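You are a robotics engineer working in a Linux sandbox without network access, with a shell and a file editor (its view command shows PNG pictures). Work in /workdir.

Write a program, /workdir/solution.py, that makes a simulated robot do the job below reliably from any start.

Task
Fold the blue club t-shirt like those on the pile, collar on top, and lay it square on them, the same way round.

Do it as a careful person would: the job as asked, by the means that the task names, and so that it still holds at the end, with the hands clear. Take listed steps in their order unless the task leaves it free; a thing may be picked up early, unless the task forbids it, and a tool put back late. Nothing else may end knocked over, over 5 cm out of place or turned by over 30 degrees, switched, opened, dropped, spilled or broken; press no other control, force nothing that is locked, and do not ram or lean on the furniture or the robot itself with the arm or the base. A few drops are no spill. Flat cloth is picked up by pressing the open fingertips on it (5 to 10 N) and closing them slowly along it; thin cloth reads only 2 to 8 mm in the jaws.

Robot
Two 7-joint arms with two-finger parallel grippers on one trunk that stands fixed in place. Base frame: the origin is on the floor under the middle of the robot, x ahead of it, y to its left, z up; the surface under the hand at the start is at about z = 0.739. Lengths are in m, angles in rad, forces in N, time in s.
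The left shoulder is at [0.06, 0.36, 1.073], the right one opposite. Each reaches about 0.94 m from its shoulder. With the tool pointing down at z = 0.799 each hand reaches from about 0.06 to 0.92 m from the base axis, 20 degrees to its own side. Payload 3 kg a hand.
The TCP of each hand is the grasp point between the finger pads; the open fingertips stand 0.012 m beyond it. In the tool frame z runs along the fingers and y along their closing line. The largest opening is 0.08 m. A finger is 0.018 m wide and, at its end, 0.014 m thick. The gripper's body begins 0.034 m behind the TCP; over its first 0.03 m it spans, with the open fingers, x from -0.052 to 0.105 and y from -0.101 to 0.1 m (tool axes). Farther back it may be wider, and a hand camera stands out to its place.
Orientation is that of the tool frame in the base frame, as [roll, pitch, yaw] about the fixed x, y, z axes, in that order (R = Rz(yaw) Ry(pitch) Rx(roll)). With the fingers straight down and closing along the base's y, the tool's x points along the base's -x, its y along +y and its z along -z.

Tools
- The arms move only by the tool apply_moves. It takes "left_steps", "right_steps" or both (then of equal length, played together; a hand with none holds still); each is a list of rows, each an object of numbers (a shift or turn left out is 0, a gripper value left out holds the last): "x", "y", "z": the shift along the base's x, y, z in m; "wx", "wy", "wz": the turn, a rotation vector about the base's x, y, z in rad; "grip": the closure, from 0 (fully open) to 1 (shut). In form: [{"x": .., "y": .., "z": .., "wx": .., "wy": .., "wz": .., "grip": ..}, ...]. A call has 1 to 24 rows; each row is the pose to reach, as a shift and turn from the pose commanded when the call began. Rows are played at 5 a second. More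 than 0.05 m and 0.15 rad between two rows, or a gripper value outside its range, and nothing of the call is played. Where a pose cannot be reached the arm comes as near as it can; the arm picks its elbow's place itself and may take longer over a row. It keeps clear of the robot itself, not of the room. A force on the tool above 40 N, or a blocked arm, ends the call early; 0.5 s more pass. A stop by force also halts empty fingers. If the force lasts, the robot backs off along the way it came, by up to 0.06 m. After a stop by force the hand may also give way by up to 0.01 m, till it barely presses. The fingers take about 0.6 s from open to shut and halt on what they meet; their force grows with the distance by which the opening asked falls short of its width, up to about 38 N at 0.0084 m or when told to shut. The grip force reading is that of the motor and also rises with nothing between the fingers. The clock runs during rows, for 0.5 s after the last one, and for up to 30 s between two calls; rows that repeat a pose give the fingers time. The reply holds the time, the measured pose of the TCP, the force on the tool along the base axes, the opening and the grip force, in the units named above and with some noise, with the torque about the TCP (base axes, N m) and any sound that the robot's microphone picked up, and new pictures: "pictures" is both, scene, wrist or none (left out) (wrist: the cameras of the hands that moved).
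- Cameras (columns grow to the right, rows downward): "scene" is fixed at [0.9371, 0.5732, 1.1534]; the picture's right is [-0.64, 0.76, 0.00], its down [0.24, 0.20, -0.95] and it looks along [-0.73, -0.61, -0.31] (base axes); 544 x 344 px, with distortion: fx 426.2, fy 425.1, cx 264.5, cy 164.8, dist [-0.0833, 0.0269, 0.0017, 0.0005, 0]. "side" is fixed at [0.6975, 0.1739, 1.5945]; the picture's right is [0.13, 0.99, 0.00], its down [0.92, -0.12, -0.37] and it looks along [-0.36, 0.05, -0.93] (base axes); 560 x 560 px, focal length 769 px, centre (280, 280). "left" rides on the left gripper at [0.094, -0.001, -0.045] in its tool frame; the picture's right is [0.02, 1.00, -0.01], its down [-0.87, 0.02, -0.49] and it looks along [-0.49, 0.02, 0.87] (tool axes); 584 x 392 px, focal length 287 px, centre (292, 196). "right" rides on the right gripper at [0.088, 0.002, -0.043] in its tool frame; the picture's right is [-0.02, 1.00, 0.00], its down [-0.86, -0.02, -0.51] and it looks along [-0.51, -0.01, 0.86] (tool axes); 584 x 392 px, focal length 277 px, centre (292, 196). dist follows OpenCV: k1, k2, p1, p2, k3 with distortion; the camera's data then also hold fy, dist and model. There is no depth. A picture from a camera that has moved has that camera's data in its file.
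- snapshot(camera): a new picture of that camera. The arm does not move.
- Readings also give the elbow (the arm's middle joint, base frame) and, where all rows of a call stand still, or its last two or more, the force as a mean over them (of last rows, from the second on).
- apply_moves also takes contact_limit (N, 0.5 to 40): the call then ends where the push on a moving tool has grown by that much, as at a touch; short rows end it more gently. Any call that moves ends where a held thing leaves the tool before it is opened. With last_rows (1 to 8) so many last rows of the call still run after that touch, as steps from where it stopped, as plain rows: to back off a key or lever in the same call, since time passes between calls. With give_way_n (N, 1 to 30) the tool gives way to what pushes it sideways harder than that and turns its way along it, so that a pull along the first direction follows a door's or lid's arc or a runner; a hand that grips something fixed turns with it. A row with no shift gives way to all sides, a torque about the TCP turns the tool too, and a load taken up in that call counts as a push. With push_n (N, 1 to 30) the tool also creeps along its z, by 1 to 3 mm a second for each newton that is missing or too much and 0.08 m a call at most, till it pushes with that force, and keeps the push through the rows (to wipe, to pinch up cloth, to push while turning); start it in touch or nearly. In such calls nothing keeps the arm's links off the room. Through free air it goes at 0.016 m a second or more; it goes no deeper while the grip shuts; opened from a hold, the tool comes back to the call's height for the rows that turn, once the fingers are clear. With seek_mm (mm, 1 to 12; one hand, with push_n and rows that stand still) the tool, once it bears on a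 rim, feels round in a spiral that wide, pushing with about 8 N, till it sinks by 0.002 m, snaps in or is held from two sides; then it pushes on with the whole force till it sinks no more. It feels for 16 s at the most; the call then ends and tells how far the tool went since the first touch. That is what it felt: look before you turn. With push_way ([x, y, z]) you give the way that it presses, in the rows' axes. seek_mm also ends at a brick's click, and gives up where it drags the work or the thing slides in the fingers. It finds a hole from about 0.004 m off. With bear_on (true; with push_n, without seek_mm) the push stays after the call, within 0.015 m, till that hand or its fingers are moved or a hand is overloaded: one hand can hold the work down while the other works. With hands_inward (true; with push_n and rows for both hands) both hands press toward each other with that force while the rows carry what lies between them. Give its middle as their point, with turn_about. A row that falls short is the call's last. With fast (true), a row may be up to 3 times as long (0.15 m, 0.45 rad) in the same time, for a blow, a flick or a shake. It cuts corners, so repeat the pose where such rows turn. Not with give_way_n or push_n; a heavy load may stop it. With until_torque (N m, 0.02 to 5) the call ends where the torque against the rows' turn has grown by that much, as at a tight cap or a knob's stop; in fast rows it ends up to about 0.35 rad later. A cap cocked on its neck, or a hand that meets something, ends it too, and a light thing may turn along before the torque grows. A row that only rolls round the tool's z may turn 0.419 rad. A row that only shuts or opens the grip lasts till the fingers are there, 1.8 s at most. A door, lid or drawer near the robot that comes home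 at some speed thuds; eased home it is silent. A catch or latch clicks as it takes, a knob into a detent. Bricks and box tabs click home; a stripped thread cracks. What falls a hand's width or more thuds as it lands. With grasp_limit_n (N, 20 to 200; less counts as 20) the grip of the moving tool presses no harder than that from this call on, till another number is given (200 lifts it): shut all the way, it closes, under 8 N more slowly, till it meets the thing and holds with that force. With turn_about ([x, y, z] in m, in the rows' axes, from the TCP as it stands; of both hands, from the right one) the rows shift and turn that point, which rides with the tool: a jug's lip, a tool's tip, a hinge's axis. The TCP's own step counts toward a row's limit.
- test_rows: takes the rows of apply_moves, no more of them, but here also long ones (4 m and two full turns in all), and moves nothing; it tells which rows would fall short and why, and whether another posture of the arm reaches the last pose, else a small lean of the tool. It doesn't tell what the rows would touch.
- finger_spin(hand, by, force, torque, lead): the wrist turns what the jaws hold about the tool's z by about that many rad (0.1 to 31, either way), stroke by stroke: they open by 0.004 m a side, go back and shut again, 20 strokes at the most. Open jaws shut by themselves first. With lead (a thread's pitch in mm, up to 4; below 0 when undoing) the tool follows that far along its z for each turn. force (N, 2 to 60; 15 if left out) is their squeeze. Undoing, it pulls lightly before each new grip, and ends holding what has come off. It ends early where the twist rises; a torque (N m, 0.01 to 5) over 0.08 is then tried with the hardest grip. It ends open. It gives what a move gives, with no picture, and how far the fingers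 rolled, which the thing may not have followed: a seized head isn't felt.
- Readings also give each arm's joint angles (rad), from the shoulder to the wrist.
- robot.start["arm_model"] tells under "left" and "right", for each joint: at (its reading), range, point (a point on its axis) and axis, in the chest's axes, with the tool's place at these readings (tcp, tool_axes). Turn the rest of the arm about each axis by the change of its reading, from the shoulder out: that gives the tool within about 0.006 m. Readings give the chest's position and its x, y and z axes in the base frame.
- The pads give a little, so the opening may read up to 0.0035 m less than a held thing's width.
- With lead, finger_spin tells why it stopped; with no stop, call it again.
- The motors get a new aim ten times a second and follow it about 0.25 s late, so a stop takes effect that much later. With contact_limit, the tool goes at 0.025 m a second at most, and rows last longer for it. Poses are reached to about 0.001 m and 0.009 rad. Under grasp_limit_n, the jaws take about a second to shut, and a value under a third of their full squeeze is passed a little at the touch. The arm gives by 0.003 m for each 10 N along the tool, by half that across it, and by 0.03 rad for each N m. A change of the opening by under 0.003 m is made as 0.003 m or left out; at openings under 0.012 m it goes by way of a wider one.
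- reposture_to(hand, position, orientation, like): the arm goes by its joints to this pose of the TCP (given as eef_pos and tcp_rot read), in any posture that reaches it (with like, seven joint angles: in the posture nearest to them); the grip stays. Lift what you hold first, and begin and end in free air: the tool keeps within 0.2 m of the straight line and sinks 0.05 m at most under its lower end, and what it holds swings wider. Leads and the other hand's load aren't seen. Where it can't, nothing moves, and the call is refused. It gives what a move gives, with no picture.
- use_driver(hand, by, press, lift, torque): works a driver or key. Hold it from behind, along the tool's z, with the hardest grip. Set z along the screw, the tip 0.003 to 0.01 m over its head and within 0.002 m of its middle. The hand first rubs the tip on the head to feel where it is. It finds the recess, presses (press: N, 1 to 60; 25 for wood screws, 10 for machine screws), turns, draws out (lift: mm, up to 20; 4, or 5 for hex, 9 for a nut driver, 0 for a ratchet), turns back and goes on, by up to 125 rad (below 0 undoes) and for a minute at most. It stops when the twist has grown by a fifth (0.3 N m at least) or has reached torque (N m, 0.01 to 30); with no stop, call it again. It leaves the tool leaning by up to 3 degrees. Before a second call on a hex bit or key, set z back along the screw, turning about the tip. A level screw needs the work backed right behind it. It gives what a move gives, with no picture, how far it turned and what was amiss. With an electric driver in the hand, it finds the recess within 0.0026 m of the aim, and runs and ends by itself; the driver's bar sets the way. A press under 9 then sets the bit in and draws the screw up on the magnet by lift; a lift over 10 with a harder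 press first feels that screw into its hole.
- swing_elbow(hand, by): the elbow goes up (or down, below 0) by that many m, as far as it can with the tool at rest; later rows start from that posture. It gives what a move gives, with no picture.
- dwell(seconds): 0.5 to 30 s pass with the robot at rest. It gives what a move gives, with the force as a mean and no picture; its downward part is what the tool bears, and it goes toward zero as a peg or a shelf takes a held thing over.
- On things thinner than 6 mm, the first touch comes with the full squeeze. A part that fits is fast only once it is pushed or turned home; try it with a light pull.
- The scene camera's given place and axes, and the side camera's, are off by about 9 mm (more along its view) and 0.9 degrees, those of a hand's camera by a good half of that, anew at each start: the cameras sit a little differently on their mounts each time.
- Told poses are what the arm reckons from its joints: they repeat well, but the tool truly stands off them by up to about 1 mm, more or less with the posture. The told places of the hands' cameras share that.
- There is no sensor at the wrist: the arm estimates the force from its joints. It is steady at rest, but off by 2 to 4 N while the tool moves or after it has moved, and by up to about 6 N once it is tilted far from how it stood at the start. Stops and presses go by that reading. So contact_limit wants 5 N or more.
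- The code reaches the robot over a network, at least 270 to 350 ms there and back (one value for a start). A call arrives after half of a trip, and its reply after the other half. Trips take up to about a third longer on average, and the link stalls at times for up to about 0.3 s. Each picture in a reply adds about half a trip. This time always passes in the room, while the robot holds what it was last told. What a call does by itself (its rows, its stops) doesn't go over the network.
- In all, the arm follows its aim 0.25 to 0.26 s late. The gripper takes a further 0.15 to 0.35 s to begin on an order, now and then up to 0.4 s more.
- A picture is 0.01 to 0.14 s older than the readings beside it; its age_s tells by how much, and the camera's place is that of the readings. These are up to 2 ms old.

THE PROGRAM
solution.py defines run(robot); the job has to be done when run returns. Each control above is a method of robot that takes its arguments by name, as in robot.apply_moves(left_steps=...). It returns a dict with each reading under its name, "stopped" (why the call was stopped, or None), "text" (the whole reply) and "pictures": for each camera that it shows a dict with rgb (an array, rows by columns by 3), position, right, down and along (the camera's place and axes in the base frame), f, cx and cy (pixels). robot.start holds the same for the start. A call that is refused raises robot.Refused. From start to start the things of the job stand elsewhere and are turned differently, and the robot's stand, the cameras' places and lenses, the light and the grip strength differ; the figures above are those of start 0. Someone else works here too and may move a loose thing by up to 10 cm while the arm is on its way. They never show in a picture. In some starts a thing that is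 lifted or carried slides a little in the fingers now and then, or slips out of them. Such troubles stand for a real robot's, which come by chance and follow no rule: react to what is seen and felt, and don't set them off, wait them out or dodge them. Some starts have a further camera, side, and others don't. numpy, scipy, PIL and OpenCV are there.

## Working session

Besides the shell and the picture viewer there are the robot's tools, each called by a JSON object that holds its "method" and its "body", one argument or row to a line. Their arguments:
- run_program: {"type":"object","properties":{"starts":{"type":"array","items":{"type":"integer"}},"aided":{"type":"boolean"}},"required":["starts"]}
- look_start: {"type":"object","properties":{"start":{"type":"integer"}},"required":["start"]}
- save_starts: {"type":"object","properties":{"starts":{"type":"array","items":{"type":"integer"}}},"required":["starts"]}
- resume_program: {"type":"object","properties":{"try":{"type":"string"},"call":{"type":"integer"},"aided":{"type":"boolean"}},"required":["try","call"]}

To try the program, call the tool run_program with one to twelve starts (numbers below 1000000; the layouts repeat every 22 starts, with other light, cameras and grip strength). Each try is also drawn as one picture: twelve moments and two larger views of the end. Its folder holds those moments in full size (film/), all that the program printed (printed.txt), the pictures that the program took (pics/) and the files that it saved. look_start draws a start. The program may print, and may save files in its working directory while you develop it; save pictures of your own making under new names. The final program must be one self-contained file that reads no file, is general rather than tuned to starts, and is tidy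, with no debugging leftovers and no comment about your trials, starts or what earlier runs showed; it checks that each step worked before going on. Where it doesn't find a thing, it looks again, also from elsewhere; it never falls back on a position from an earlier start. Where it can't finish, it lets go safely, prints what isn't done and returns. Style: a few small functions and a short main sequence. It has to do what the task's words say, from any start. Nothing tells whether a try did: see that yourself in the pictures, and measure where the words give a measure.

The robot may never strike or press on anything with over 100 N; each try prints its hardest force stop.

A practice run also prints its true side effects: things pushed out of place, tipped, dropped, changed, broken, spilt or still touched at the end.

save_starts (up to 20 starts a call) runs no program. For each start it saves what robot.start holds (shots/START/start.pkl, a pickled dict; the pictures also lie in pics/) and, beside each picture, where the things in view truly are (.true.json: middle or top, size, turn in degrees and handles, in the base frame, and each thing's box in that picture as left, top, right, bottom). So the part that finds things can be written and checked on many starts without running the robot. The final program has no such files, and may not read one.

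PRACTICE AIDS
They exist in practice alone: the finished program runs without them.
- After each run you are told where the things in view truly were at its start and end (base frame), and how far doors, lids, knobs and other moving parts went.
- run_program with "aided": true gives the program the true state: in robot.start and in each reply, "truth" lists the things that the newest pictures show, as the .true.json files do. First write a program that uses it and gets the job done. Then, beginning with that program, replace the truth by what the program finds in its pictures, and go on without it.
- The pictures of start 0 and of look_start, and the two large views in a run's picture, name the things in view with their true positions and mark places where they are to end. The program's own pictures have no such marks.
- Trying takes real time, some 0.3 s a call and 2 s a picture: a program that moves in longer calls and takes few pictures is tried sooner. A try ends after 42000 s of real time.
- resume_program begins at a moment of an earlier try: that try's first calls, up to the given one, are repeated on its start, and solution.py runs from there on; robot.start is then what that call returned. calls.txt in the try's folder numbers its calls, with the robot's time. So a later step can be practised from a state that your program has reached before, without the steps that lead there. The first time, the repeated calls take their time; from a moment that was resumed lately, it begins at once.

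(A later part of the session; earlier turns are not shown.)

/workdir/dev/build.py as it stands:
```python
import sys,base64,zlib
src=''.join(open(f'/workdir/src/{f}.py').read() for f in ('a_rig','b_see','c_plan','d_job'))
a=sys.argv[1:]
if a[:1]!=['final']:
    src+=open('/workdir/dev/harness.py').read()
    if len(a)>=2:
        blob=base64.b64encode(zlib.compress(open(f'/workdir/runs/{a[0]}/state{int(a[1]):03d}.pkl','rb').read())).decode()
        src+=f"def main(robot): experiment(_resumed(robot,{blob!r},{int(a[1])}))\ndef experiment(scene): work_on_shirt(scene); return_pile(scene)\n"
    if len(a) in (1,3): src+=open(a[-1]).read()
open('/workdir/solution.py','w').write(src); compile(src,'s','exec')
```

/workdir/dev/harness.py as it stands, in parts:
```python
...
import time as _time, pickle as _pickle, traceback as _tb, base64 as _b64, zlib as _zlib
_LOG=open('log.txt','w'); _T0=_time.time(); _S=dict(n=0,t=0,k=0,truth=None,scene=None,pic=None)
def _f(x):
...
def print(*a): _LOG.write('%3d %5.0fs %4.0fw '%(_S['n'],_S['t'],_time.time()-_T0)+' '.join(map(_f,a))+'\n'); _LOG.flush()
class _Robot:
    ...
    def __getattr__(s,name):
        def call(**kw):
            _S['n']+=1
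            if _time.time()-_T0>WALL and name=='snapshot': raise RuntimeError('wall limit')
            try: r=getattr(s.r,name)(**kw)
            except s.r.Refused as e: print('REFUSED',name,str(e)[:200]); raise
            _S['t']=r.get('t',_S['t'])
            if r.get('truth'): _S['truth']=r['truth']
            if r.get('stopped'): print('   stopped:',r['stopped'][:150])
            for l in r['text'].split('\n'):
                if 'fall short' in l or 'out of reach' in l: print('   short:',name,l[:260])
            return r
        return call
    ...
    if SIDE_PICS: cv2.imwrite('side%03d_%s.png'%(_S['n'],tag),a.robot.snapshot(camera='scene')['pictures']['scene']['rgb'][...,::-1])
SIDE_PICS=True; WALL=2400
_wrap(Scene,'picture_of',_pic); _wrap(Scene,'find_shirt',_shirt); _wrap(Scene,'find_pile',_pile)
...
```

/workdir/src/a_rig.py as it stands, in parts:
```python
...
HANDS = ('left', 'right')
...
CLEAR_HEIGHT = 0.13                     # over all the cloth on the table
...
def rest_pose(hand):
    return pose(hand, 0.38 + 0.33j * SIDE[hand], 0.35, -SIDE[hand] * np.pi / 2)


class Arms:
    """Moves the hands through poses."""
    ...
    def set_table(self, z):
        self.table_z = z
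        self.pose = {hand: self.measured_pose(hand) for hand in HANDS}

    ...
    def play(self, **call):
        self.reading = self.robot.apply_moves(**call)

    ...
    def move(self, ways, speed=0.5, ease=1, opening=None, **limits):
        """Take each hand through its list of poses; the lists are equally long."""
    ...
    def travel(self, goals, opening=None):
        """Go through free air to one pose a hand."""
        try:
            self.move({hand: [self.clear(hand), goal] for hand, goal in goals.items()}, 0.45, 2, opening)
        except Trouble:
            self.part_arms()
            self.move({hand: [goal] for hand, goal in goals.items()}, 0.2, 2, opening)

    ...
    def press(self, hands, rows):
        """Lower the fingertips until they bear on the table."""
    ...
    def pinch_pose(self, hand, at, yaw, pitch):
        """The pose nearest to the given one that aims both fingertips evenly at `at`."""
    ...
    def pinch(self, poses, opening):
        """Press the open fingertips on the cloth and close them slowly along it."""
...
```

```bash
cd /workdir && for d in runs/020_start{0,9,14}; do echo $d; awk '{printf "%s:%.1f ", $1, $2-p; p=$2}' $d/calls.txt; echo; done; cat dev/base1.py | head -90
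```

```text
runs/020_start0
1:2.1 2:0.3 3:0.4 4:2.5 5:0.4 6:0.5 7:3.0 8:0.3 9:0.5 10:4.7 11:1.8 12:4.8 13:4.8 14:3.3 15:0.3 16:3.0 17:0.3 18:0.6 19:3.7 20:1.4 21:2.7 22:3.6 23:1.2 24:3.8 25:0.4 26:3.4 27:2.4 28:1.8 29:2.5 30:2.6 31:1.2 32:4.0 33:4.5 34:2.5 35:3.7 36:0.3 37:1.6 38:4.3 39:1.8 40:2.5 41:3.2 42:1.3 43:3.7 44:4.7 45:2.4 46:3.8 47:0.3 48:0.8 49:3.8 50:2.2 51:2.4 52:3.6 53:1.3 54:4.5 55:1.1 56:1.1 57:1.0 58:1.0 59:0.3 60:0.6 61:3.1 62:4.4 63:2.5 64:4.2 65:0.3 66:0.8 67:2.7 68:2.0 69:2.5 70:4.2 71:1.3 72:3.8 73:1.1 74:1.0 75:1.0 76:0.3 77:5.0 78:3.2 79:3.9 80:0.3 81:0.9 82:4.5 83:1.8 84:2.4 85:4.8 86:1.2 87:4.1 88:0.4 89:5.4 90:3.2 91:2.7 92:0.3 93:0.8 94:5.2 95:2.6 96:2.4 97:3.4 98:1.3 99:5.0 100:0.3 101:3.8 102:3.5 103:2.7 104:2.9 105:0.3 106:3.3 107:0.4 108:0.7 109:4.1 110:1.5 111:2.8 112:3.6 113:1.4 114:4.8 115:0.3 116:3.1 117:0.3 118:0.7 119:4.2 120:1.8 121:2.4 122:2.5 123:9.0 124:1.3 125:6.4 126:1.6 127:5.0 128:2.1 129:2.9 130:4.8 131:4.9 132:3.3 133:3.6 134:0.3 135:0.6 136:2.9 137:1.4 138:2.7 139:3.7 140:1.2 141:3.5 142:0.4 143:2.7 144:2.8 145:1.8 146:2.4 147:3.4 148:1.3 149:3.6 150:4.6 151:2.6 152:3.8 153:0.3 154:1.7 155:3.2 156:1.9 157:2.4 158:3.6 159:1.3 160:3.7 161:4.5 162:2.4 163:3.7 
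runs/020_start9
1:2.1 2:0.4 3:0.5 4:2.3 5:0.4 6:0.4 7:2.9 8:0.3 9:0.5 10:4.4 11:1.8 12:4.8 13:4.9 14:4.8 15:3.5 16:0.4 17:3.1 18:0.3 19:0.6 20:3.0 21:1.5 22:2.7 23:3.2 24:1.2 25:3.1 26:0.4 27:2.8 28:2.6 29:1.8 30:2.5 31:3.8 32:1.2 33:3.7 34:4.6 35:2.5 36:3.6 37:0.3 38:0.7 39:2.9 40:1.4 41:2.8 42:2.0 43:1.3 44:2.4 45:0.4 46:2.6 47:2.5 48:1.8 49:2.5 50:7.3 51:1.3 52:3.8 53:4.5 54:2.4 55:3.7 56:0.3 57:0.8 58:3.6 59:2.0 60:2.5 61:8.0 62:1.7 63:4.4 64:1.1 65:1.0 66:1.1 67:0.3 68:0.6 69:2.3 70:4.2 71:4.2 72:3.9 73:0.3 74:0.9 75:3.0 76:1.9 77:2.5 78:2.9 79:1.9 80:1.6 81:2.5 82:5.4 83:4.8 84:3.1 85:3.2 86:0.3 87:1.7 88:0.3 89:0.8 90:4.3 91:1.8 92:2.4 93:2.9 94:1.2 95:4.5 96:1.1 97:1.1 98:1.0 99:0.3 100:0.6 101:2.3 102:4.3 103:5.4 104:1.9 105:1.0 106:4.9 107:2.7 108:4.9 109:0.3 110:0.8 111:3.4 112:1.9 113:2.4 114:2.8 115:2.0 116:4.3 117:1.2 118:1.0 119:1.0 120:0.4 121:0.7 122:2.3 123:4.2 124:4.6 125:5.6 126:0.3 127:0.9 128:3.9 129:1.8 130:2.4 131:3.9 132:1.3 133:4.1 134:1.0 135:0.4 136:5.1 137:2.5 138:3.7 139:0.4 140:1.6 141:0.4 142:0.9 143:4.5 144:1.9 145:2.4 146:3.6 147:1.3 148:5.3 149:1.1 150:0.4 151:3.8 152:3.4 153:2.4 154:2.7 155:0.3 156:3.1 157:0.3 158:0.7 159:5.2 160:1.7 161:2.8 162:3.7 163:1.2 164:5.2 165:0.4 166:3.1 167:0.3 168:0.6 169:4.2 170:2.2 171:2.5 172:4.0 173:1.2 174:3.3 175:2.3 176:3.2 177:1.9 178:2.0 179:2.3 180:6.4 181:1.4 182:1.3 
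runs/020_start14
1:2.1 2:0.3 3:0.5 4:2.4 5:0.3 6:0.4 7:2.8 8:0.3 9:0.5 10:5.2 11:1.8 12:4.8 13:4.8 14:1.9 15:4.8 16:3.4 17:0.4 18:3.1 19:0.3 20:0.7 21:2.8 22:1.4 23:2.7 24:3.0 25:1.2 26:2.4 27:0.3 28:2.8 29:2.5 30:1.8 31:2.4 32:7.8 33:1.8 34:4.1 35:4.5 36:2.6 37:3.6 38:0.3 39:1.8 40:3.6 41:1.8 42:2.4 43:3.4 44:1.2 45:3.6 46:4.5 47:2.9 48:3.6 49:0.4 50:1.7 51:3.3 52:1.8 53:2.5 54:2.4 55:3.0 56:1.2 57:3.7 58:4.4 59:3.0 60:3.6 61:0.4 62:1.7 63:3.5 64:1.8 65:2.5 66:3.2 67:1.2 68:3.6 69:4.7 70:3.0 71:3.6 72:0.4 73:0.7 74:4.4 75:2.5 76:2.4 77:3.0 78:1.4 79:5.2 80:1.2 81:1.0 82:1.0 83:0.3 84:0.6 85:2.3 86:4.2 87:3.4 88:4.0 89:0.3 90:0.8 91:4.7 92:1.8 93:2.4 94:2.4 95:4.1 96:1.2 97:4.4 98:1.0 99:1.0 100:1.0 101:0.3 102:5.1 103:3.1 104:3.9 105:0.3 106:0.9 107:4.5 108:1.8 109:2.4 110:3.0 111:1.3 112:4.0 113:1.0 114:0.3 115:5.2 116:3.2 117:3.7 118:0.3 119:1.0 120:4.5 121:2.6 122:2.4 123:3.2 124:1.2 125:4.0 126:1.6 127:0.3 128:5.6 129:2.6 130:1.8 131:1.1 132:3.3 133:3.4 134:4.8 135:0.3 136:0.9 137:4.5 138:2.0 139:2.4 140:2.4 141:1.3 142:4.2 143:1.1 144:0.3 145:3.9 146:3.6 147:3.2 148:3.4 149:0.4 150:3.2 151:0.3 152:0.6 153:4.5 154:1.4 155:2.7 156:3.0 157:2.0 158:5.1 159:0.3 160:3.2 161:0.3 162:0.7 163:4.8 164:2.5 165:2.4 166:7.6 167:1.4 168:4.3 169:3.6 170:2.4 171:3.5 
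import time, pickle
import numpy as np, cv2
from scipy import ndimage
from scipy.spatial.transform import Rotation as Rot

DOWN = np.diag([-1.0, 1.0, -1.0])
HANDS=('left','right')
SH={'left':np.array([0.06,0.36,1.073]),'right':np.array([0.06,-0.36,1.073])}
RES=0.002
GX,GY=np.meshgrid(np.arange(0.1,1.3,RES),np.arange(-0.9,0.9,RES),indexing='ij')
LOG=open('log.txt','w')
def say(*a):
    print(*a,file=LOG,flush=True)
def tool(yaw=0.0, pitch=0.0, roll=0.0):
    return Rot.from_euler('xyz', [roll, pitch, yaw]).as_matrix() @ DOWN
def stretch(h,p,R):
    d=np.array(p)-SH[h]; a=d@R[:,2]
    return np.hypot(a-0.207,np.linalg.norm(d-a*R[:,2])-0.088)
def lean(h,p,yaw,pitch=0.0):
    for t in np.arange(0,1.3,0.05):
        for s in (-1,1):
            R=tool(yaw,pitch+s*t)
            if stretch(h,p,R)<0.70: return R
    return tool(yaw,pitch)
def ortho(p,z):
    d=np.stack([GX,GY,np.full_like(GX,z)],-1)-p['position']; w=np.maximum(d@p['along'],1e-3)
    u=(d@p['right'])/w*p['f']+p['cx']; v=(d@p['down'])/w*p['f']+p['cy']
    return cv2.remap(p['rgb'],u.astype('f4'),v.astype('f4'),cv2.INTER_LINEAR)
def blue(im):
    f=im.astype(float); return (f[...,2]-f[...,0])/(f[...,2]+f[...,0]+10)>0.2

class Rig:
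    def __init__(s, robot):
        s.robot = robot; s.now = robot.start; s.n = 0; s.t0=time.time(); s.truth=None
        s.seen(robot.start)
    def seen(s,r):
        for t in r.get('truth') or []:
            if t['name'].startswith('blue'): s.truth=t
    def pos(s, h): return np.array(s.now[h + '_eef_pos'], float)
    def rot(s, h): return Rot.from_euler('xyz', s.now[h + '_tcp_rot']).as_matrix()
    def call(s, **kw):
        s.now = s.robot.apply_moves(**kw)
        if s.now['stopped']: say('stopped', s.now['stopped'])
        return s.now
    def go(s, speed=0.24, **kw):
        """each hand: list of (pos, R, grip) waypoints"""
        ways = {h: kw.pop(h) for h in HANDS if h in kw}
        ways = {h:(w if isinstance(w,list) else [w]) for h,w in ways.items()}
        fast=speed>0.245; turn=0.35 if fast else 0.14
        if fast: kw['fast']=True
        path={h:[(s.pos(h),s.rot(h),None)] for h in ways}
        for k in range(len(next(iter(ways.values())))):
            d={};n=1
            for h,w in ways.items():
                p0,R0,_=path[h][-1]; p,R=w[k][:2]
                dp=np.zeros(3) if p is None else np.array(p)-p0
                v=np.zeros(3) if R is None else Rot.from_matrix(R@R0.T).as_rotvec()
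                d[h]=(p0,R0,dp,v,w[k][2] if len(w[k])>2 else None); n=max(n,int(np.ceil(max(np.linalg.norm(dp)/speed*5,np.linalg.norm(v)/turn))))
            for h,(p0,R0,dp,v,g) in d.items():
                path[h]+=[(p0+dp*i/n,Rot.from_rotvec(v*i/n).as_matrix()@R0,g) for i in range(1,n+1)]
        N=len(path[h])
        for a in range(0,N-1,24):
            rows={}
            for h,pt in path.items():
                rows[h+'_steps']=[]
                for p,R,g in pt[a+1:a+25]:
                    r=dict(zip(('x','y','z','wx','wy','wz'),map(float,np.r_[p-pt[a][0],Rot.from_matrix(R@pt[a][1].T).as_rotvec()])))
                    if g is not None: r['grip']=g
                    rows[h+'_steps'].append(r)
            r=s.call(**rows,**kw)
            if r['stopped']: break
        for h in path:
            e=np.linalg.norm(path[h][-1][0]-s.pos(h))
            if e>0.01 and not r['stopped']: say('short',h,round(e,3),[l for l in r['text'].split('\n') if ':' not in l[:45] or 'row' in l])
        return r
    def snap(s, cam, tag=''):
        r = s.robot.snapshot(camera=cam)
        p = r['pictures'][cam]
        s.seen(r)
        pickle.dump((p, r.get('truth'), {k:v for k,v in s.now.items() if k!='pictures'}), open(f'snap{s.n:03d}_{cam}_{tag}.pkl', 'wb')); s.n += 1
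        if s.truth: say('   truth',tag,s.truth['own_corners'],s.truth['neck'],s.truth['lies_open'],s.truth['top_z'])
        return p
    def log(s, tag):
        n = s.now
        say(tag, 't', n['t'], 'wall', round(time.time()-s.t0), *[(h[0], np.round(n[h+'_eef_pos'],3).tolist(), n[h+'_force'], n[h+'_width'], n[h+'_grasp_force']) for h in ('left','right')])
```

```bash
cd /workdir && grep -h -B1 -A1 "passed its limit" runs/019_*/log.txt runs/005_start1/log.txt | cut -c1-250; python3 - <<'E'
import pickle,numpy as np
s=pickle.load(open('/workdir/runs/017_start13/start.pkl','rb'))
m=s['arm_model']
for h in ('left','right'):
    print(h); 
    for k,v in m[h].items(): print(k,v)
E
sed -n '/^ 9[0-9] /,/^109/p' runs/020_start9/log.txt | cut -c1-250;  sed -n '/^155 /,$p' runs/020_start9/log.txt | cut -c1-250
```

```text
 52   108s  447w   lay Lay[(0.400,0.000) line 0 back 0 [0.356 0.446]] span 0.524
 57   128s  561w    stopped: stopped in row 6 (right hand): the force on the tool passed its limit at 57 N (the readings are from after the stop); the commanded pose is now the me
 58   130s  574w   pinch {l:[(0.540,0.288) 0.028 -1.781 -0.120] r:[(0.430,-0.231) 0.028 1.361 -0.120]} {l:[3.500 37.600] r:[3.500 32.500]} [0.015 0.013]
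--
 83   174s  992w   lay Lay[(0.860,0.000) line 0 back 180 [0.300 0.453]] span 0.517
 86   184s 1089w    stopped: stopped in row 7 (left hand): the force on the tool passed its limit at 40 N (the readings are from after the stop); the commanded pose is now the mea
 86   184s 1089w Trying again: stopped in row 7 (left hand): the force on the tool passed its limit at 40 N (the readings are from after the stop); the commanded pose is now the measured one
 86   184s 1089w > put_down
--
123   262s 1492w   lay Lay[(0.860,0.000) line 0 back 180 [0.300 0.441]] span 0.529
126   272s 1605w    stopped: stopped in row 8 (right hand): the force on the tool passed its limit at 47 N (the readings are from after the stop); the commanded pose is now the me
126   272s 1605w Trying again: stopped in row 8 (right hand): the force on the tool passed its limit at 47 N (the readings are from after the stop); the commanded pose is now the measured one
126   272s 1605w > put_down
--
175   374s 2239w   lay Lay[(0.860,0.000) line 0 back 180 [0.300 0.469]] span 0.501
178   384s 2304w    stopped: stopped in row 8 (left hand): the force on the tool passed its limit at 46 N (the readings are from after the stop); the commanded pose is now the mea
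178   384s 2304w Trying again: stopped in row 8 (left hand): the force on the tool passed its limit at 46 N (the readings are from after the stop); the commanded pose is now the measured one
178   384s 2304w > put_down
--
D 0.6946432969517521
stopped stopped in row 14 (left hand): the force on the tool passed its limit at 157 N (the readings are from after the stop); the commanded pose is now the measured one
two t 56.4 wall 432 ('l', [0.704, 0.453, 1.162], [-7.7, -1.2, 5.1], 0.0, 18.3) ('r', [0.709, -0.245, 1.153], [1.3, 0.9, -5.4], 0.0084, 23.1)
   truth hang3 [[0.671, -0.272, 1.028], [0.666, -0.239, 1.096], [0.681, -0.261, 0.867], [0.617, -0.214, 0.815]] [0.689, -0.218, 0.8] 0.09 1.179
stopped stopped in row 2 (left hand): the force on the tool passed its limit at 58 N (the readings are from after the stop); the commanded pose is now the measured one
laid t 58.0 wall 455 ('l', [0.705, 0.45, 1.157], [-5.6, 0.8, 2.2], 0.0, 18.2) ('r', [0.712, -0.248, 1.147], [-2.7, -0.3, -2.5], 0.0084, 23.0)
--
   truth hang4 [[0.593, -0.171, 1.078], [0.587, -0.141, 1.192], [0.611, -0.168, 1.235], [0.53, -0.122, 0.876]] [0.582, -0.159, 1.02] 0.1 1.284
stopped stopped in row 5 (left hand): the force on the tool passed its limit at 242 N (the readings are from after the stop); the commanded pose is now the measured one
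laid t 91.0 wall 824 ('l', [0.731, 0.378, 1.257], [-3.7, -1.8, -1.9], 0.0, 15.8) ('r', [0.734, -0.174, 1.255], [-1.9, -0.5, -4.2], 0.0082, 16.3)
stopped stopped in row 2 (left hand): the force on the tool passed its limit at 40 N (the readings are from after the stop); the commanded pose is now the measured one
short left 0.021 ['left hand out of reach, approached as far as the arm can: row 6 (row 6: the arm is stretched; short by 0.022 m and 0.122 rad)', "left joints allow a turn about the tool's z of: [4.014, -1.745]", "right joints allow a turn about the
left
at [0.20961, 0.02339, 0.0836, 2.16473, -0.00262, 0.9533, 0.29496]
range [[-2.86234, 2.86234], [-1.72788, 1.72788], [-2.86234, 2.86234], [0.10472, 3.03687], [-2.86234, 2.86234], [-0.57596, 3.12414], [-3.64774, 2.07694]]
point [[0.06, 0.36, 0.0], [0.06, 0.36, 0.0], [0.0672, 0.3585, 0.3159], [0.1462, 0.3346, 0.314], [0.4916, 0.23, 0.159], [0.4916, 0.23, 0.159], [0.5758, 0.2045, 0.052]]
axis [[0.0, 0.0, -1.0], [0.2081, 0.9781, 0.0], [-0.0229, 0.0049, -0.9997], [0.289, 0.9573, -0.002], [-0.7803, 0.2368, 0.5788], [0.2905, 0.9569, 0.0001], [-0.0003, 0.0, 1.0]]
slides [False, False, False, False, False, False, False]
tcp [0.5759, 0.2045, -0.048]
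tool_axes [[-1.0, -0.0002, -0.0003], [-0.0002, 1.0, 0.0], [0.0003, 0.0, -1.0]]
right
at [0.15691, 0.18413, 0.08063, 1.95704, -0.01676, 1.00147, 0.24557]
range [[-2.86234, 2.86234], [-1.72788, 1.72788], [-2.86234, 2.86234], [0.10472, 3.03687], [-2.86234, 2.86234], [-0.57596, 3.12414], [-3.64774, 2.07694]]
point [[0.06, -0.36, 0.0], [0.06, -0.36, 0.0], [0.1172, -0.351, 0.3107], [0.196, -0.3318, 0.2956], [0.5531, -0.2437, 0.1579], [0.5531, -0.2437, 0.1579], [0.6384, -0.2223, 0.0508]]
axis [[0.0, 0.0, 1.0], [-0.1563, 0.9877, 0.0], [0.1809, 0.0286, 0.9831], [-0.234, 0.9721, 0.0148], [0.8167, 0.2048, -0.5395], [-0.2428, 0.9701, 0.0006], [-0.0007, 0.0005, -1.0]]
slides [False, False, False, False, False, False, False]
tcp [0.6383, -0.2222, -0.0492]
tool_axes [[-1.0, 0.0004, 0.0007], [0.0004, 1.0, 0.0005], [-0.0007, 0.0005, -1.0]]
 94   221s 1212w   pinch {l:[(0.678,0.151) 0.025 -2.343 -0.120] r:[(0.326,-0.211) 0.025 0.798 -0.120]} {l:[3.600 31.100] r:[3.900 30.900]} [0.013 0.014]
 98   229s 1295w   taut 0.550 {l:[3.400 31.600] r:[3.900 31.200]}
100   229s 1304w   lay Lay[(0.380,0.000) line 0 back 0 [0.330 0.420]] span 0.550
103   242s 1431w   = [(0.380,0.275) (0.380,-0.275)]
104   243s 1433w    short: apply_moves left hand out of reach, approached as far as the arm can: row 2 (row 2: joint 6, 7 at its end (1 is at the shoulder); short by 0.022 m and 0.052 rad)
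105   244s 1433w    short: apply_moves left hand out of reach, approached as far as the arm can: row 1 (row 1: joint 6, 7 at its end (1 is at the shoulder); short by 0.011 m and 0.0 rad)
109   257s 1441w SHIRT (0.501,-0.010) area 0.119 up True hem 5.161 long 0.569 open None strip None 0.670
155   363s 2166w SHIRT (0.516,0.201) area 0.089 up True hem 21.516 long 0.493 open None strip [P[(0.512,0.201) 66] 0.189] 0.500
155   363s 2166w > halve_onto_pile
157   367s 2169w PILE P[(0.611,-0.381) -26] true [P[(0.613,-0.381) -26] P[(0.616,-0.380) -28]] z 0.733
157   367s 2169w > push_pile
163   382s 2181w   = True
165   387s 2185w PILE P[(0.605,-0.162) 11] true [P[(0.606,-0.162) 12] P[(0.613,-0.155) 10]] z 0.733
167   391s 2188w SHIRT (0.516,0.201) area 0.089 up True hem 21.435 long 0.492 open None strip [P[(0.512,0.200) 66] 0.189] 0.500
168   391s 2188w   lay Lay[(0.509,-0.182) line 11 back 11 [0.245 0.312]] span 0.149
173   406s 2286w   pinch {l:[(0.435,0.235) 0.025 -0.421 -0.360] r:[(0.588,0.166) 0.025 2.720 -0.360]} {l:[5.000 30.700] r:[4.500 31.300]} [0.018 0.017]
174   409s 2325w    short: apply_moves left hand out of reach, approached as far as the arm can: row 9 (row 9: joint 5, 6 at its end (1 is at the shoulder); short by 0.024 m and 0.052 rad)
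174   409s 2325w Trying again: an arm fell short
174   409s 2325w > put_down
176   415s 2372w > draw_out
177   417s 2386w    short: apply_moves left hand out of reach, approached as far as the arm can: row 1 (row 1: joint 5, 6 at its end (1 is at the shoulder); short by 0.004 m and 0.052 rad)
177   417s 2386w Not done: an arm fell short
178   419s 2402w    short: apply_moves left hand out of reach, approached as far as the arm can: row 2 (row 2: joint 5, 6 at its end (1 is at the shoulder); short by 0.027 m and 0.122 rad)
179   421s 2410w    short: apply_moves left hand out of reach, approached as far as the arm can: row 7 (row 7: joint 5, 6 at its end (1 is at the shoulder); short by 0.014 m and 0.122 rad)
182   430s 2415w END
```

```bash
cd /workdir && python3 - <<'E'
s=open('dev/harness.py').read()
s=s.replace("            if r.get('truth'): _S['truth']=r['truth']\n","""            if r.get('truth'): _S['truth']=r['truth']
            if 'left_joint angles' in r and name!='snapshot':
                _J.write('%3d %5.1f '%(_S['n'],_S['t'])+' | '.join(' '.join('%6.3f'%v for v in r[h+'_eef_pos'])+' q '+' '.join('%5.2f'%v for v in r[h+'_joint angles'])+' F '+' '.join('%3.0f'%v for v in r[h+'_force'])+' w %4.1f'%(1000*r[h+'_width']) for h in HANDS)+'\\n'); _J.flush()
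""").replace("_LOG=open('log.txt','w');","_LOG=open('log.txt','w'); _J=open('joints.txt','w');").replace("WALL=2400","WALL=4000")
open('dev/harness.py','w').write(s)
E
cat > dev/e14.py <<'E'
def main(robot):
    arms=Arms(robot); arms.set_table(0.733)
    arms.travel({h:rest_pose(h) for h in HANDS},0.08)
    for r,l in ((0.365-0.27j,0.365+0.45j),(0.40-0.2j,0.42+0.45j),(0.33-0.22j,0.33+0.42j)):
        for two in (True,):
            poses={'right':arms.pinch_pose('right',r,0.87,-0.12)}
            if two: poses['left']=arms.pinch_pose('left',l,-2.2,-0.12)
            try: arms.pinch(poses,0.04)
            except Trouble as t: print(t)
            print(arms.reading['text'])
E
python3 dev/build.py dev/e14.py
```

```text
(no output)
```

{"method": "run_program", "body": {
  "starts": [9],
  "aided": true
}}

```text
start 9: the program ran to its end; ended at 40 s after 18 calls; force stops 2, the hardest at 43 N; side effects: none; picture: runs/021_start9/film.png
truly, at the start (base frame, m): blue club t-shirt middle [0.497, 0.12, 0.763], its own corners (two of the hem, then the upper outer ends) [[0.436, 0.172, 0.735], [0.475, 0.099, 0.738], [0.45, 0.048, 0.734], [0.485, 0.224, 0.734]], the middle of its top edge [0.576, 0.055, 0.742], 18% lying open; folded club t-shirt middle [0.615, -0.188, 0.764], turned -101.0 degrees; folded club t-shirt middle [0.623, -0.204, 0.743], turned -104.0 degrees
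truly, at the end (base frame, m): blue club t-shirt middle [0.497, 0.12, 0.763], its own corners (two of the hem, then the upper outer ends) [[0.436, 0.172, 0.735], [0.475, 0.099, 0.738], [0.45, 0.048, 0.734], [0.485, 0.224, 0.734]], the middle of its top edge [0.576, 0.055, 0.742], 18% lying open; folded club t-shirt middle [0.615, -0.188, 0.764], turned -101.0 degrees
```

```bash
cd /workdir && cat runs/021_start9/log.txt | cut -c1-330 | grep -v "^left_\|^right_\|^chest"; cat runs/021_start9/joints.txt
```

```text
  7    16s    9w   pinch {r:[(0.363,-0.272) 0.025 0.870 -0.120] l:[(0.367,0.452) 0.025 -2.200 -0.120]} {l:[0.000 24.200] r:[0.000 22.500]} [0.013 0.013]
  7    16s    9w a hand has no cloth in it
  7    16s    9w t: 15.9
left joints allow a turn about the tool's z of: [1.92, -5.585]
right joints allow a turn about the tool's z of: [5.411, -1.571]
 12    27s   15w   pinch {r:[(0.398,-0.202) 0.025 0.870 -0.120] l:[(0.422,0.452) 0.025 -2.200 -0.120]} {l:[0.000 24.500] r:[0.000 24.400]} [0.013 0.013]
 12    27s   15w a hand has no cloth in it
 12    27s   15w t: 26.9
left joints allow a turn about the tool's z of: [1.92, -5.411]
right joints allow a turn about the tool's z of: [3.665, -4.189]
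 15    34s   18w    stopped: stopped in row 8 (left hand): the force on the tool passed its limit at 40 N (the readings are from after the stop); the commanded pose is now the mea
 17    39s   21w    stopped: stopped in row 6 (right hand): the force on the tool passed its limit at 43 N (the readings are from after the stop); the commanded pose is now the me
 18    40s   22w   pinch {r:[(0.328,-0.222) 0.025 0.870 -0.120] l:[(0.332,0.422) 0.025 -2.200 -0.120]} {l:[0.000 22.700] r:[0.000 24.000]} [0.013 0.013]
 18    40s   22w a hand has no cloth in it
 18    40s   22w t: 40.1
left joints allow a turn about the tool's z of: [0.349, -5.411]
right joints allow a turn about the tool's z of: [3.665, -4.363]
stops so far: 2, the hardest at 43 N
 18    40s   22w END
  1   2.4  0.380  0.330  1.082 q  0.27 -0.75 -0.15  2.71 -0.12  1.18 -1.38 F   1  -0  -0 w 80.1 |  0.380 -0.330  1.083 q  0.35 -0.76 -0.23  2.71 -0.16  1.19 -1.33 F   0   1   0 w 80.1
  2   4.5  0.367  0.452  0.864 q  0.39 -0.24 -0.79  2.91 -0.19  0.52 -2.40 F  -0  -1   1 w 40.0 |  0.363 -0.273  0.863 q  0.12 -0.23  0.25  3.03  0.44  0.25 -0.92 F  -0   0  -2 w 40.0
  3   6.5  0.367  0.452  0.758 q  0.33  0.33 -0.42  2.77  1.00  0.26 -3.27 F   0  -0   2 w 40.0 |  0.363 -0.272  0.759 q  0.19  0.37  0.31  2.65  1.94 -0.06 -2.35 F  -1   0   0 w 40.0
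  4   9.0  0.366  0.452  0.749 q  0.29  0.37 -0.38  2.75  1.06  0.25 -3.32 F   0  -0   1 w 40.0 |  0.365 -0.271  0.746 q  0.32  0.41  0.18  2.61  2.05 -0.03 -2.44 F  -1  -1   9 w 39.8
  5  11.4  0.365  0.452  0.746 q  0.28  0.38 -0.36  2.75  1.09  0.25 -3.34 F  -1  -2   8 w 40.0 |  0.365 -0.271  0.746 q  0.32  0.41  0.17  2.61  2.05 -0.03 -2.44 F  -1  -1   6 w 39.8
  6  14.4  0.365  0.452  0.746 q  0.27  0.37 -0.36  2.75  1.09  0.25 -3.34 F  -2  -1   9 w  0.0 |  0.364 -0.270  0.746 q  0.32  0.41  0.17  2.61  2.05 -0.03 -2.44 F  -1   0   8 w  0.0
  7  15.9  0.367  0.452  0.760 q  0.33  0.32 -0.43  2.78  0.96  0.27 -3.25 F  -0   0   0 w  0.0 |  0.364 -0.271  0.760 q  0.19  0.37  0.31  2.66  1.92 -0.07 -2.31 F   0  -0  -1 w  0.0
  8  18.1  0.421  0.452  0.863 q  0.54 -0.06 -0.81  2.75  0.05  0.52 -2.52 F   1  -1   0 w 40.0 |  0.399 -0.203  0.863 q  0.15 -0.08  0.33  2.87  0.32  0.24 -0.69 F   0   0  -1 w 40.0
  9  20.0  0.422  0.453  0.757 q  0.33  0.39 -0.44  2.63  0.87  0.35 -3.14 F   0  -1   1 w 40.0 |  0.398 -0.202  0.757 q  0.23  0.37  0.19  2.80  0.11 -0.13 -0.57 F  -1   0  -0 w 40.0
 10  22.4  0.421  0.452  0.746 q  0.30  0.43 -0.40  2.62  0.92  0.33 -3.17 F  -1  -2   9 w 40.0 |  0.399 -0.201  0.746 q  0.25  0.41  0.18  2.78  0.11 -0.15 -0.58 F  -2  -2   8 w 39.5
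 11  25.6  0.420  0.452  0.746 q  0.30  0.43 -0.40  2.62  0.92  0.33 -3.17 F  -3   0   8 w  0.0 |  0.398 -0.201  0.747 q  0.25  0.41  0.18  2.78  0.11 -0.16 -0.57 F  -3   0   6 w  0.0
 12  26.9  0.422  0.451  0.759 q  0.34  0.39 -0.45  2.64  0.84  0.34 -3.12 F   1  -1   0 w  0.0 |  0.400 -0.202  0.759 q  0.23  0.36  0.19  2.80  0.10 -0.12 -0.57 F  -1  -1  -1 w  0.0
 13  28.9  0.332  0.422  0.863 q  0.31 -0.36 -0.72  3.03 -0.35  0.52 -2.25 F   1   0   0 w 40.0 |  0.329 -0.223  0.863 q -0.16 -0.34  0.88  3.03  0.95  0.35 -1.06 F   1  -1  -2 w 40.0
 14  31.4  0.331  0.423  0.758 q  0.67  0.34 -0.62  2.84  1.31  0.31 -3.44 F   1  -0   1 w 40.0 |  0.328 -0.222  0.758 q -0.04  0.39  0.61  2.96  0.62 -0.31 -0.95 F   0  -0  -1 w 40.0
 15  33.7  0.331  0.421  0.747 q  0.64  0.39 -0.58  2.81  1.40  0.32 -3.50 F   1  -1  -0 w 40.0 |  0.330 -0.221  0.746 q -0.02  0.45  0.58  2.94  0.61 -0.35 -0.96 F   1  -0  -2 w 40.0
 16  36.1  0.331  0.421  0.746 q  0.64  0.40 -0.57  2.81  1.41  0.32 -3.51 F   1  -1   7 w 40.0 |  0.330 -0.221  0.746 q -0.01  0.45  0.57  2.93  0.61 -0.35 -0.96 F  -2  -2   8 w 39.8
 17  38.6  0.330  0.421  0.746 q  0.64  0.39 -0.57  2.81  1.41  0.31 -3.51 F   0   0  -1 w  0.0 |  0.329 -0.221  0.747 q -0.01  0.45  0.57  2.94  0.61 -0.34 -0.96 F   1   1  -1 w  3.9
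 18  40.1  0.331  0.421  0.761 q  0.68  0.32 -0.62  2.85  1.28  0.29 -3.40 F  -0  -0   0 w  0.0 |  0.331 -0.221  0.760 q -0.05  0.38  0.61  2.96  0.60 -0.30 -0.94 F  -2   1  -1 w  0.0
```

```bash
cd /workdir && cat > dev/e14.py <<'E'
def main(robot):
    arms=Arms(robot); arms.set_table(0.733)
    arms.travel({h:rest_pose(h) for h in HANDS},0.08)
    for r,l in ((0.33-0.22j,0.33+0.42j),(0.365-0.27j,0.75+0.45j)):
        poses={'right':arms.pinch_pose('right',r,0.87,-0.12),'left':arms.pinch_pose('left',l,-2.2,-0.12)}
        arms.travel({hand: low._replace(height=CLEAR_HEIGHT) for hand, low in poses.items()}, 0.04)
        arms.move({hand: [low._replace(height=0.016)] for hand, low in poses.items()}, 0.15, 2)
        print('steps')
        for k in range(6): arms.play(**{h+'_steps':[dict(z=-0.001)]*2 for h in HANDS})
        for k in range(3):
            print('close plain')
            closing = [dict(grip=grip, x=0.0003 * (-1) ** k) for k, grip in enumerate(np.linspace(0.5, 0.78, 5)[1:].tolist())]
            arms.play(**{hand + '_steps': [*closing, dict(grip=1)] for hand in poses})
            arms.play(**{hand + '_steps': [dict(grip=0.5)] for hand in poses})
        for k in range(3):
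            print('close push')
            arms.play(**{hand + '_steps': [{},*closing, dict(grip=1)] for hand in poses},push_n=8)
            print([l for l in arms.reading['text'].split('\n') if not l.startswith(('left','right','chest'))])
            arms.play(**{hand + '_steps': [dict(grip=0.5)] for hand in poses})
            arms.press(HANDS,8)
E
python3 dev/build.py dev/e14.py
```

```text
(no output)
```

{"method": "run_program", "body": {
  "starts": [9],
  "aided": true
}}

```text
start 9: the program ran to its end; ended at 92 s after 47 calls; force stops 8, the hardest at 90 N; side effects: none; picture: runs/022_start9/film.png
truly, at the start (base frame, m): blue club t-shirt middle [0.497, 0.12, 0.763], its own corners (two of the hem, then the upper outer ends) [[0.436, 0.172, 0.735], [0.475, 0.099, 0.738], [0.45, 0.048, 0.734], [0.485, 0.224, 0.734]], the middle of its top edge [0.576, 0.055, 0.742], 18% lying open; folded club t-shirt middle [0.615, -0.188, 0.764], turned -101.0 degrees; folded club t-shirt middle [0.623, -0.204, 0.743], turned -104.0 degrees
truly, at the end (base frame, m): blue club t-shirt middle [0.497, 0.12, 0.763], its own corners (two of the hem, then the upper outer ends) [[0.436, 0.172, 0.735], [0.475, 0.099, 0.738], [0.45, 0.048, 0.734], [0.485, 0.224, 0.734]], the middle of its top edge [0.576, 0.055, 0.742], 18% lying open; folded club t-shirt middle [0.615, -0.188, 0.764], turned -101.0 degrees
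```

```bash
cd /workdir && cat runs/022_start9/log.txt | cut -c1-330 | grep -v "^left_\|^right_\|^chest"; cut -c1-10,24-31,74-100,113-120,163-200 runs/022_start9/joints.txt
```

```text
  3     8s    4w steps
  9    15s    8w close plain
 10    18s    9w    stopped: stopped in row 5 (right hand): the force on the tool passed its limit at 82 N (the readings are from after the stop); the commanded pose is now the me
 11    20s   11w close plain
 13    24s   12w close plain
 15    28s   15w close push
 16    30s   16w    stopped: stopped in row 4 (right hand): the force on the tool passed its limit at 69 N (the readings are from after the stop); the commanded pose is now the me
 16    30s   16w [t: 29.7 stops so far: 2, the hardest at 82 N stopped in row 4 (right hand): the force on the tool passed its limit at 69 N (the readings are from after the stop); the commanded pose is now the measured one]
 18    34s   18w close push
 19    36s   20w    stopped: stopped in row 5 (right hand): the force on the tool passed its limit at 40 N (the readings are from after the stop); the commanded pose is now the me
 19    36s   20w [t: 36.2 stops so far: 3, the hardest at 82 N stopped in row 5 (right hand): the force on the tool passed its limit at 40 N (the readings are from after the stop); the commanded pose is now the measured one]
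 21    40s   22w close push
 22    42s   23w    stopped: stopped in row 2 (right hand): the force on the tool passed its limit at 74 N (the readings are from after the stop); the commanded pose is now the me
 22    42s   23w [t: 41.6 stops so far: 4, the hardest at 82 N stopped in row 2 (right hand): the force on the tool passed its limit at 74 N (the readings are from after the stop); the commanded pose is now the measured one]
 26    53s   30w steps
 32    61s   34w close plain
 33    63s   35w    stopped: stopped in row 3 (right hand): the force on the tool passed its limit at 53 N (the readings are from after the stop); the commanded pose is now the me
 34    64s   36w close plain
 36    69s   38w close plain
 38    73s   40w close push
 39    75s   42w    stopped: stopped in row 5 (right hand): the force on the tool passed its limit at 90 N (the readings are from after the stop); the commanded pose is now the me
 39    75s   42w [t: 75.2 stops so far: 6, the hardest at 90 N stopped in row 5 (right hand): the force on the tool passed its limit at 90 N (the readings are from after the stop); the commanded pose is now the measured one]
 40    77s   42w    stopped: stopped in row 1 (right hand): the force on the tool passed its limit at 40 N (the readings are from after the stop); the commanded pose is now the me
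 41    79s   44w close push
 42    81s   45w    stopped: stopped in row 2 (right hand): the force on the tool passed its limit at 65 N (the readings are from after the stop); the commanded pose is now the me
 42    81s   45w [t: 80.6 stops so far: 8, the hardest at 90 N stopped in row 2 (right hand): the force on the tool passed its limit at 65 N (the readings are from after the stop); the commanded pose is now the measured one]
 44    84s   47w close push
 45    87s   49w [t: 86.8 stops so far: 8, the hardest at 90 N]
 47    92s   51w END
  1   2.3   1.083 8 F   1  -0  -0 w 80.1 |  0 1.083 q F   0   1   1 w 80.1
  2   5.5   0.864 5 F  -0  -0   1 w 40.0 |  0 0.863 q F   0  -0  -2 w 40.0
  3   7.8   0.749 6 F   0  -1   1 w 40.0 |  0 0.749 q F   0   0  -1 w 40.0
  4   9.0   0.748 7 F   0  -1   1 w 40.0 |  0 0.749 q F   1   0  -1 w 40.0
  5  10.2   0.747 7 F   0  -1   1 w 40.0 |  0 0.747 q F   1   0  -0 w 40.0
  6  11.4   0.746 8 F   0  -1   1 w 39.8 |  0 0.747 q F   1   0  -2 w 40.0
  7  12.6   0.746 9 F  -0  -1   3 w 39.8 |  0 0.747 q F   0   0   2 w 39.8
  8  13.9   0.746 9 F  -1  -2   7 w 39.8 |  0 0.747 q F  -0   0   5 w 39.8
  9  15.2   0.746 9 F  -1  -2  11 w 39.8 |  0 0.747 q F  -1   1   8 w 39.8
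 10  17.7   0.746 0 F  -2  -3  11 w  0.0 |  0 0.747 q F   1   1  -1 w  0.0
 11  19.8   0.746 0 F   1  -1  -0 w 40.0 |  0 0.746 q F   1   1  -1 w 40.0
 12  22.2   0.746 0 F   0  -0  -0 w  0.0 |  0 0.746 q F   1   1  -2 w  0.0
 13  23.9   0.746 0 F   0  -0  -0 w 40.0 |  0 0.746 q F  -1   1  -2 w 40.0
 14  26.3   0.746 0 F   0  -0  -0 w  0.0 |  0 0.746 q F  -0   1  -2 w  0.0
 15  27.8   0.746 0 F   0  -0  -0 w 40.0 |  0 0.747 q F  -1   0  -1 w 40.0
 16  29.7   0.746 0 F   0   0  -1 w 23.0 |  0 0.746 q F  -2   0   4 w 28.6
 17  30.9   0.746 0 F   1   0  -1 w 40.0 |  0 0.746 q F  -0   0  -1 w 39.5
 18  33.5   0.746 1 F  -0  -1   6 w 40.0 |  0 0.746 q F  -2   0   5 w 39.5
 19  36.2   0.747 0 F   0  -0  -1 w 17.4 |  0 0.747 q F  -0   0  -2 w 18.2
 20  37.7   0.746 0 F   0  -0  -1 w 39.5 |  0 0.747 q F   0   0  -2 w 40.0
 21  40.1   0.746 1 F  -0  -1   7 w 39.5 |  0 0.746 q F  -1   0   8 w 39.8
 22  41.6   0.746 1 F   0  -0  -0 w 34.4 |  0 0.747 q F   0  -0  -1 w 35.0
 23  43.1   0.746 1 F   0  -0  -0 w 40.6 |  0 0.747 q F  -0   0  -2 w 39.8
 24  45.5   0.746 2 F  -0  -1   7 w 40.6 |  0 0.746 q F  -1   1   8 w 39.8
 25  50.8   0.861 1 F   1  -0   0 w 40.6 |  0 0.860 q F  -0   0  -1 w 39.8
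 26  52.8   0.750 1 F  -1   1  -0 w 40.6 |  0 0.749 q F  -0  -0  -0 w 39.8
 27  54.8   0.748 1 F  -1   1   0 w 40.6 |  0 0.748 q F   0  -1  -0 w 39.8
 28  56.1   0.747 1 F  -1   1   0 w 40.6 |  0 0.747 q F  -0  -1  -0 w 39.8
 29  57.3   0.746 0 F  -1   1   1 w 40.6 |  0 0.747 q F  -1  -1  -0 w 39.8
 30  58.5   0.746 0 F  -1   0   2 w 40.6 |  0 0.747 q F  -0  -0   2 w 39.8
 31  59.8   0.746 0 F  -2   0   4 w 40.6 |  0 0.747 q F  -0  -0   5 w 39.8
 32  61.0   0.746 0 F  -3   0   6 w 40.6 |  0 0.747 q F  -1  -0   9 w 39.8
 33  63.1   0.746 0 F  -1   0   0 w 23.0 |  0 0.746 q F  -1  -0   2 w 23.2
 34  64.5   0.746 0 F  -0  -0  -0 w 40.3 |  0 0.747 q F  -1  -1  -0 w 40.3
 35  67.5   0.746 0 F  -0  -0  -0 w  0.0 |  0 0.747 q F  -1  -1  -1 w  0.0
 36  69.1   0.746 0 F  -0  -0  -0 w 40.0 |  0 0.747 q F  -1  -1  -1 w 40.0
 37  71.5   0.746 0 F  -1  -0  -0 w  0.0 |  0 0.747 q F  -1  -1  -1 w  0.0
 38  73.2   0.746 0 F  -1  -0  -0 w 40.0 |  0 0.747 q F  -1  -1  -1 w 40.0
 39  75.2   0.746 0 F  -4   0   4 w 17.6 |  0 0.747 q F  -1   0  -0 w 17.1
 40  76.6   0.747 0 F   0   1  -0 w 39.5 |  0 0.747 q F   0  -0  -1 w 40.3
 41  79.1   0.746 0 F  -3  -1   9 w 39.8 |  0 0.746 q F  -1   1   8 w 40.0
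 42  80.6   0.746 0 F  -0   1   2 w 33.9 |  0 0.747 q F  -0   0  -0 w 34.2
 43  82.0   0.746 0 F   1  -1   2 w 39.8 |  0 0.747 q F  -0   0  -1 w 40.0
 44  84.5   0.746 0 F  -0  -2   7 w 39.8 |  0 0.747 q F  -2  -2   9 w 40.0
 45  86.8   0.746 9 F  -5   0  10 w  0.0 |  0 0.746 q F  -1  -0   7 w  0.0
 46  89.1   0.746 9 F  -1  -1  -0 w 40.0 |  0 0.746 q F   0   0  -0 w 40.0
 47  91.5   0.746 9 F  -2  -2   7 w 40.3 |  0 0.746 q F  -0   0   5 w 40.0
```

```bash
cd /workdir && python3 - <<'E'
import glob,re,numpy as np
rows=[]
for f in glob.glob('runs/0[12][0-9]_*/log.txt'):
    if '021' in f or '022' in f: continue
    L=open(f).read().split('\n')
    for i,l in enumerate(L):
        if '  pinch {' not in l: continue
        st=L[i-1] if 'passed its' in L[i-1] else ''
        for m in re.finditer(r'([lr]):\[\((\S+),(\S+)\) \S+ (\S+) (\S+)\]',l):
            h=m[1]; p=complex(float(m[2]),float(m[3]))-(0.06+(0.36j if h=='l' else -0.36j)); s=1 if h=='l' else -1
            w=re.search(r'\{l:\[(\S+) \S+\] r:\[(\S+) \S+\]\}',l)
            rows.append((abs(p),h,((float(m[4])-np.angle(p))*-s+np.pi)%(2*np.pi)-np.pi,float(m[5]),('(left' if h=='l' else '(right') in st,w and w[1 if h=='l' else 2],f[5:16]))
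rows.sort(); print(len(rows),'missed',sum(float(r[5] or 1)<0.7 for r in rows))
for r in rows[:45]: print('%.3f %s %.2f %.2f %s %s %s'%r)
print([('%.3f %s %.2f %.2f %s %s %s'%r) for r in rows if float(r[5] or 1)<0.7])
E
```

```text
182 missed 1
0.305 r 0.29 -0.12 False 3.900 020_start9/
0.315 r 0.55 -0.12 True 3.100 020_start9/
0.318 r 0.59 -0.12 True 4.200 020_start9/
0.328 l 1.15 -0.12 False 3.800 020_start5/
0.329 l 0.81 -0.12 False 5.500 020_start21
0.330 l 1.45 -0.12 True 3.200 020_start14
0.334 l 0.66 -0.12 False 4.000 019_start0/
0.334 l 1.68 -0.12 False 4.200 020_start0/
0.336 l -0.08 -0.36 False 7.500 020_start0/
0.352 l 0.84 -0.12 False 3.900 019_start13
0.355 r 0.82 -0.12 True 4.300 020_start0/
0.358 l 1.52 -0.12 False 2.500 020_start9/
0.359 l 0.86 -0.12 False 3.900 020_start13
0.360 r 1.48 -0.12 False 3.500 019_start0/
0.371 l -0.28 0.00 False 3.800 020_start0/
0.376 l -0.22 0.00 False 3.400 019_start0/
0.377 r -0.13 0.00 False 2.800 020_start9/
0.379 l 0.44 -0.12 False 3.200 019_start0/
0.392 r 1.03 -0.12 True 3.500 019_start0/
0.395 l 0.79 0.00 False 4.900 020_start13
0.395 l 0.10 -0.36 False 5.000 020_start9/
0.400 r -0.31 0.00 False 3.400 020_start13
0.402 l 1.37 -0.12 False 4.000 020_start10
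0.403 r 0.79 -0.12 False 5.000 019_start0/
0.406 r -0.21 0.00 False 3.400 019_start13
0.411 l 0.79 0.00 False 4.600 020_start5/
0.416 l -0.21 0.00 False 3.400 020_start3/
0.421 l 1.13 -0.12 False 5.600 020_start20
0.434 r -0.07 -0.36 False 5.300 020_start21
0.443 l 0.68 -0.12 False 3.600 020_start14
0.444 r -0.30 0.00 False 3.300 020_start21
0.445 l 0.79 0.00 False 3.900 020_start13
0.446 r -0.42 0.00 False 2.800 020_start14
0.453 l 1.24 -0.12 False 3.200 020_start14
0.453 l 0.78 0.00 False 4.900 020_start5/
0.457 l 1.08 -0.12 False 3.500 020_start0/
0.460 r 1.27 -0.12 False 3.200 020_start5/
0.460 l 0.79 0.00 False 4.400 020_start14
0.463 r 1.05 -0.12 False 3.600 020_start13
0.464 l 0.78 0.00 False 4.700 019_start13
0.471 r 1.16 -0.12 False 3.700 020_start0/
0.473 r 1.19 -0.12 False 3.400 020_start20
0.475 l 0.79 0.00 False 4.600 020_start0/
0.475 r 1.11 -0.12 False 3.500 020_start21
0.477 l 1.25 -0.12 False 3.400 020_start10
['0.670 l 1.88 -0.12 False 0.000 020_start9/']
```

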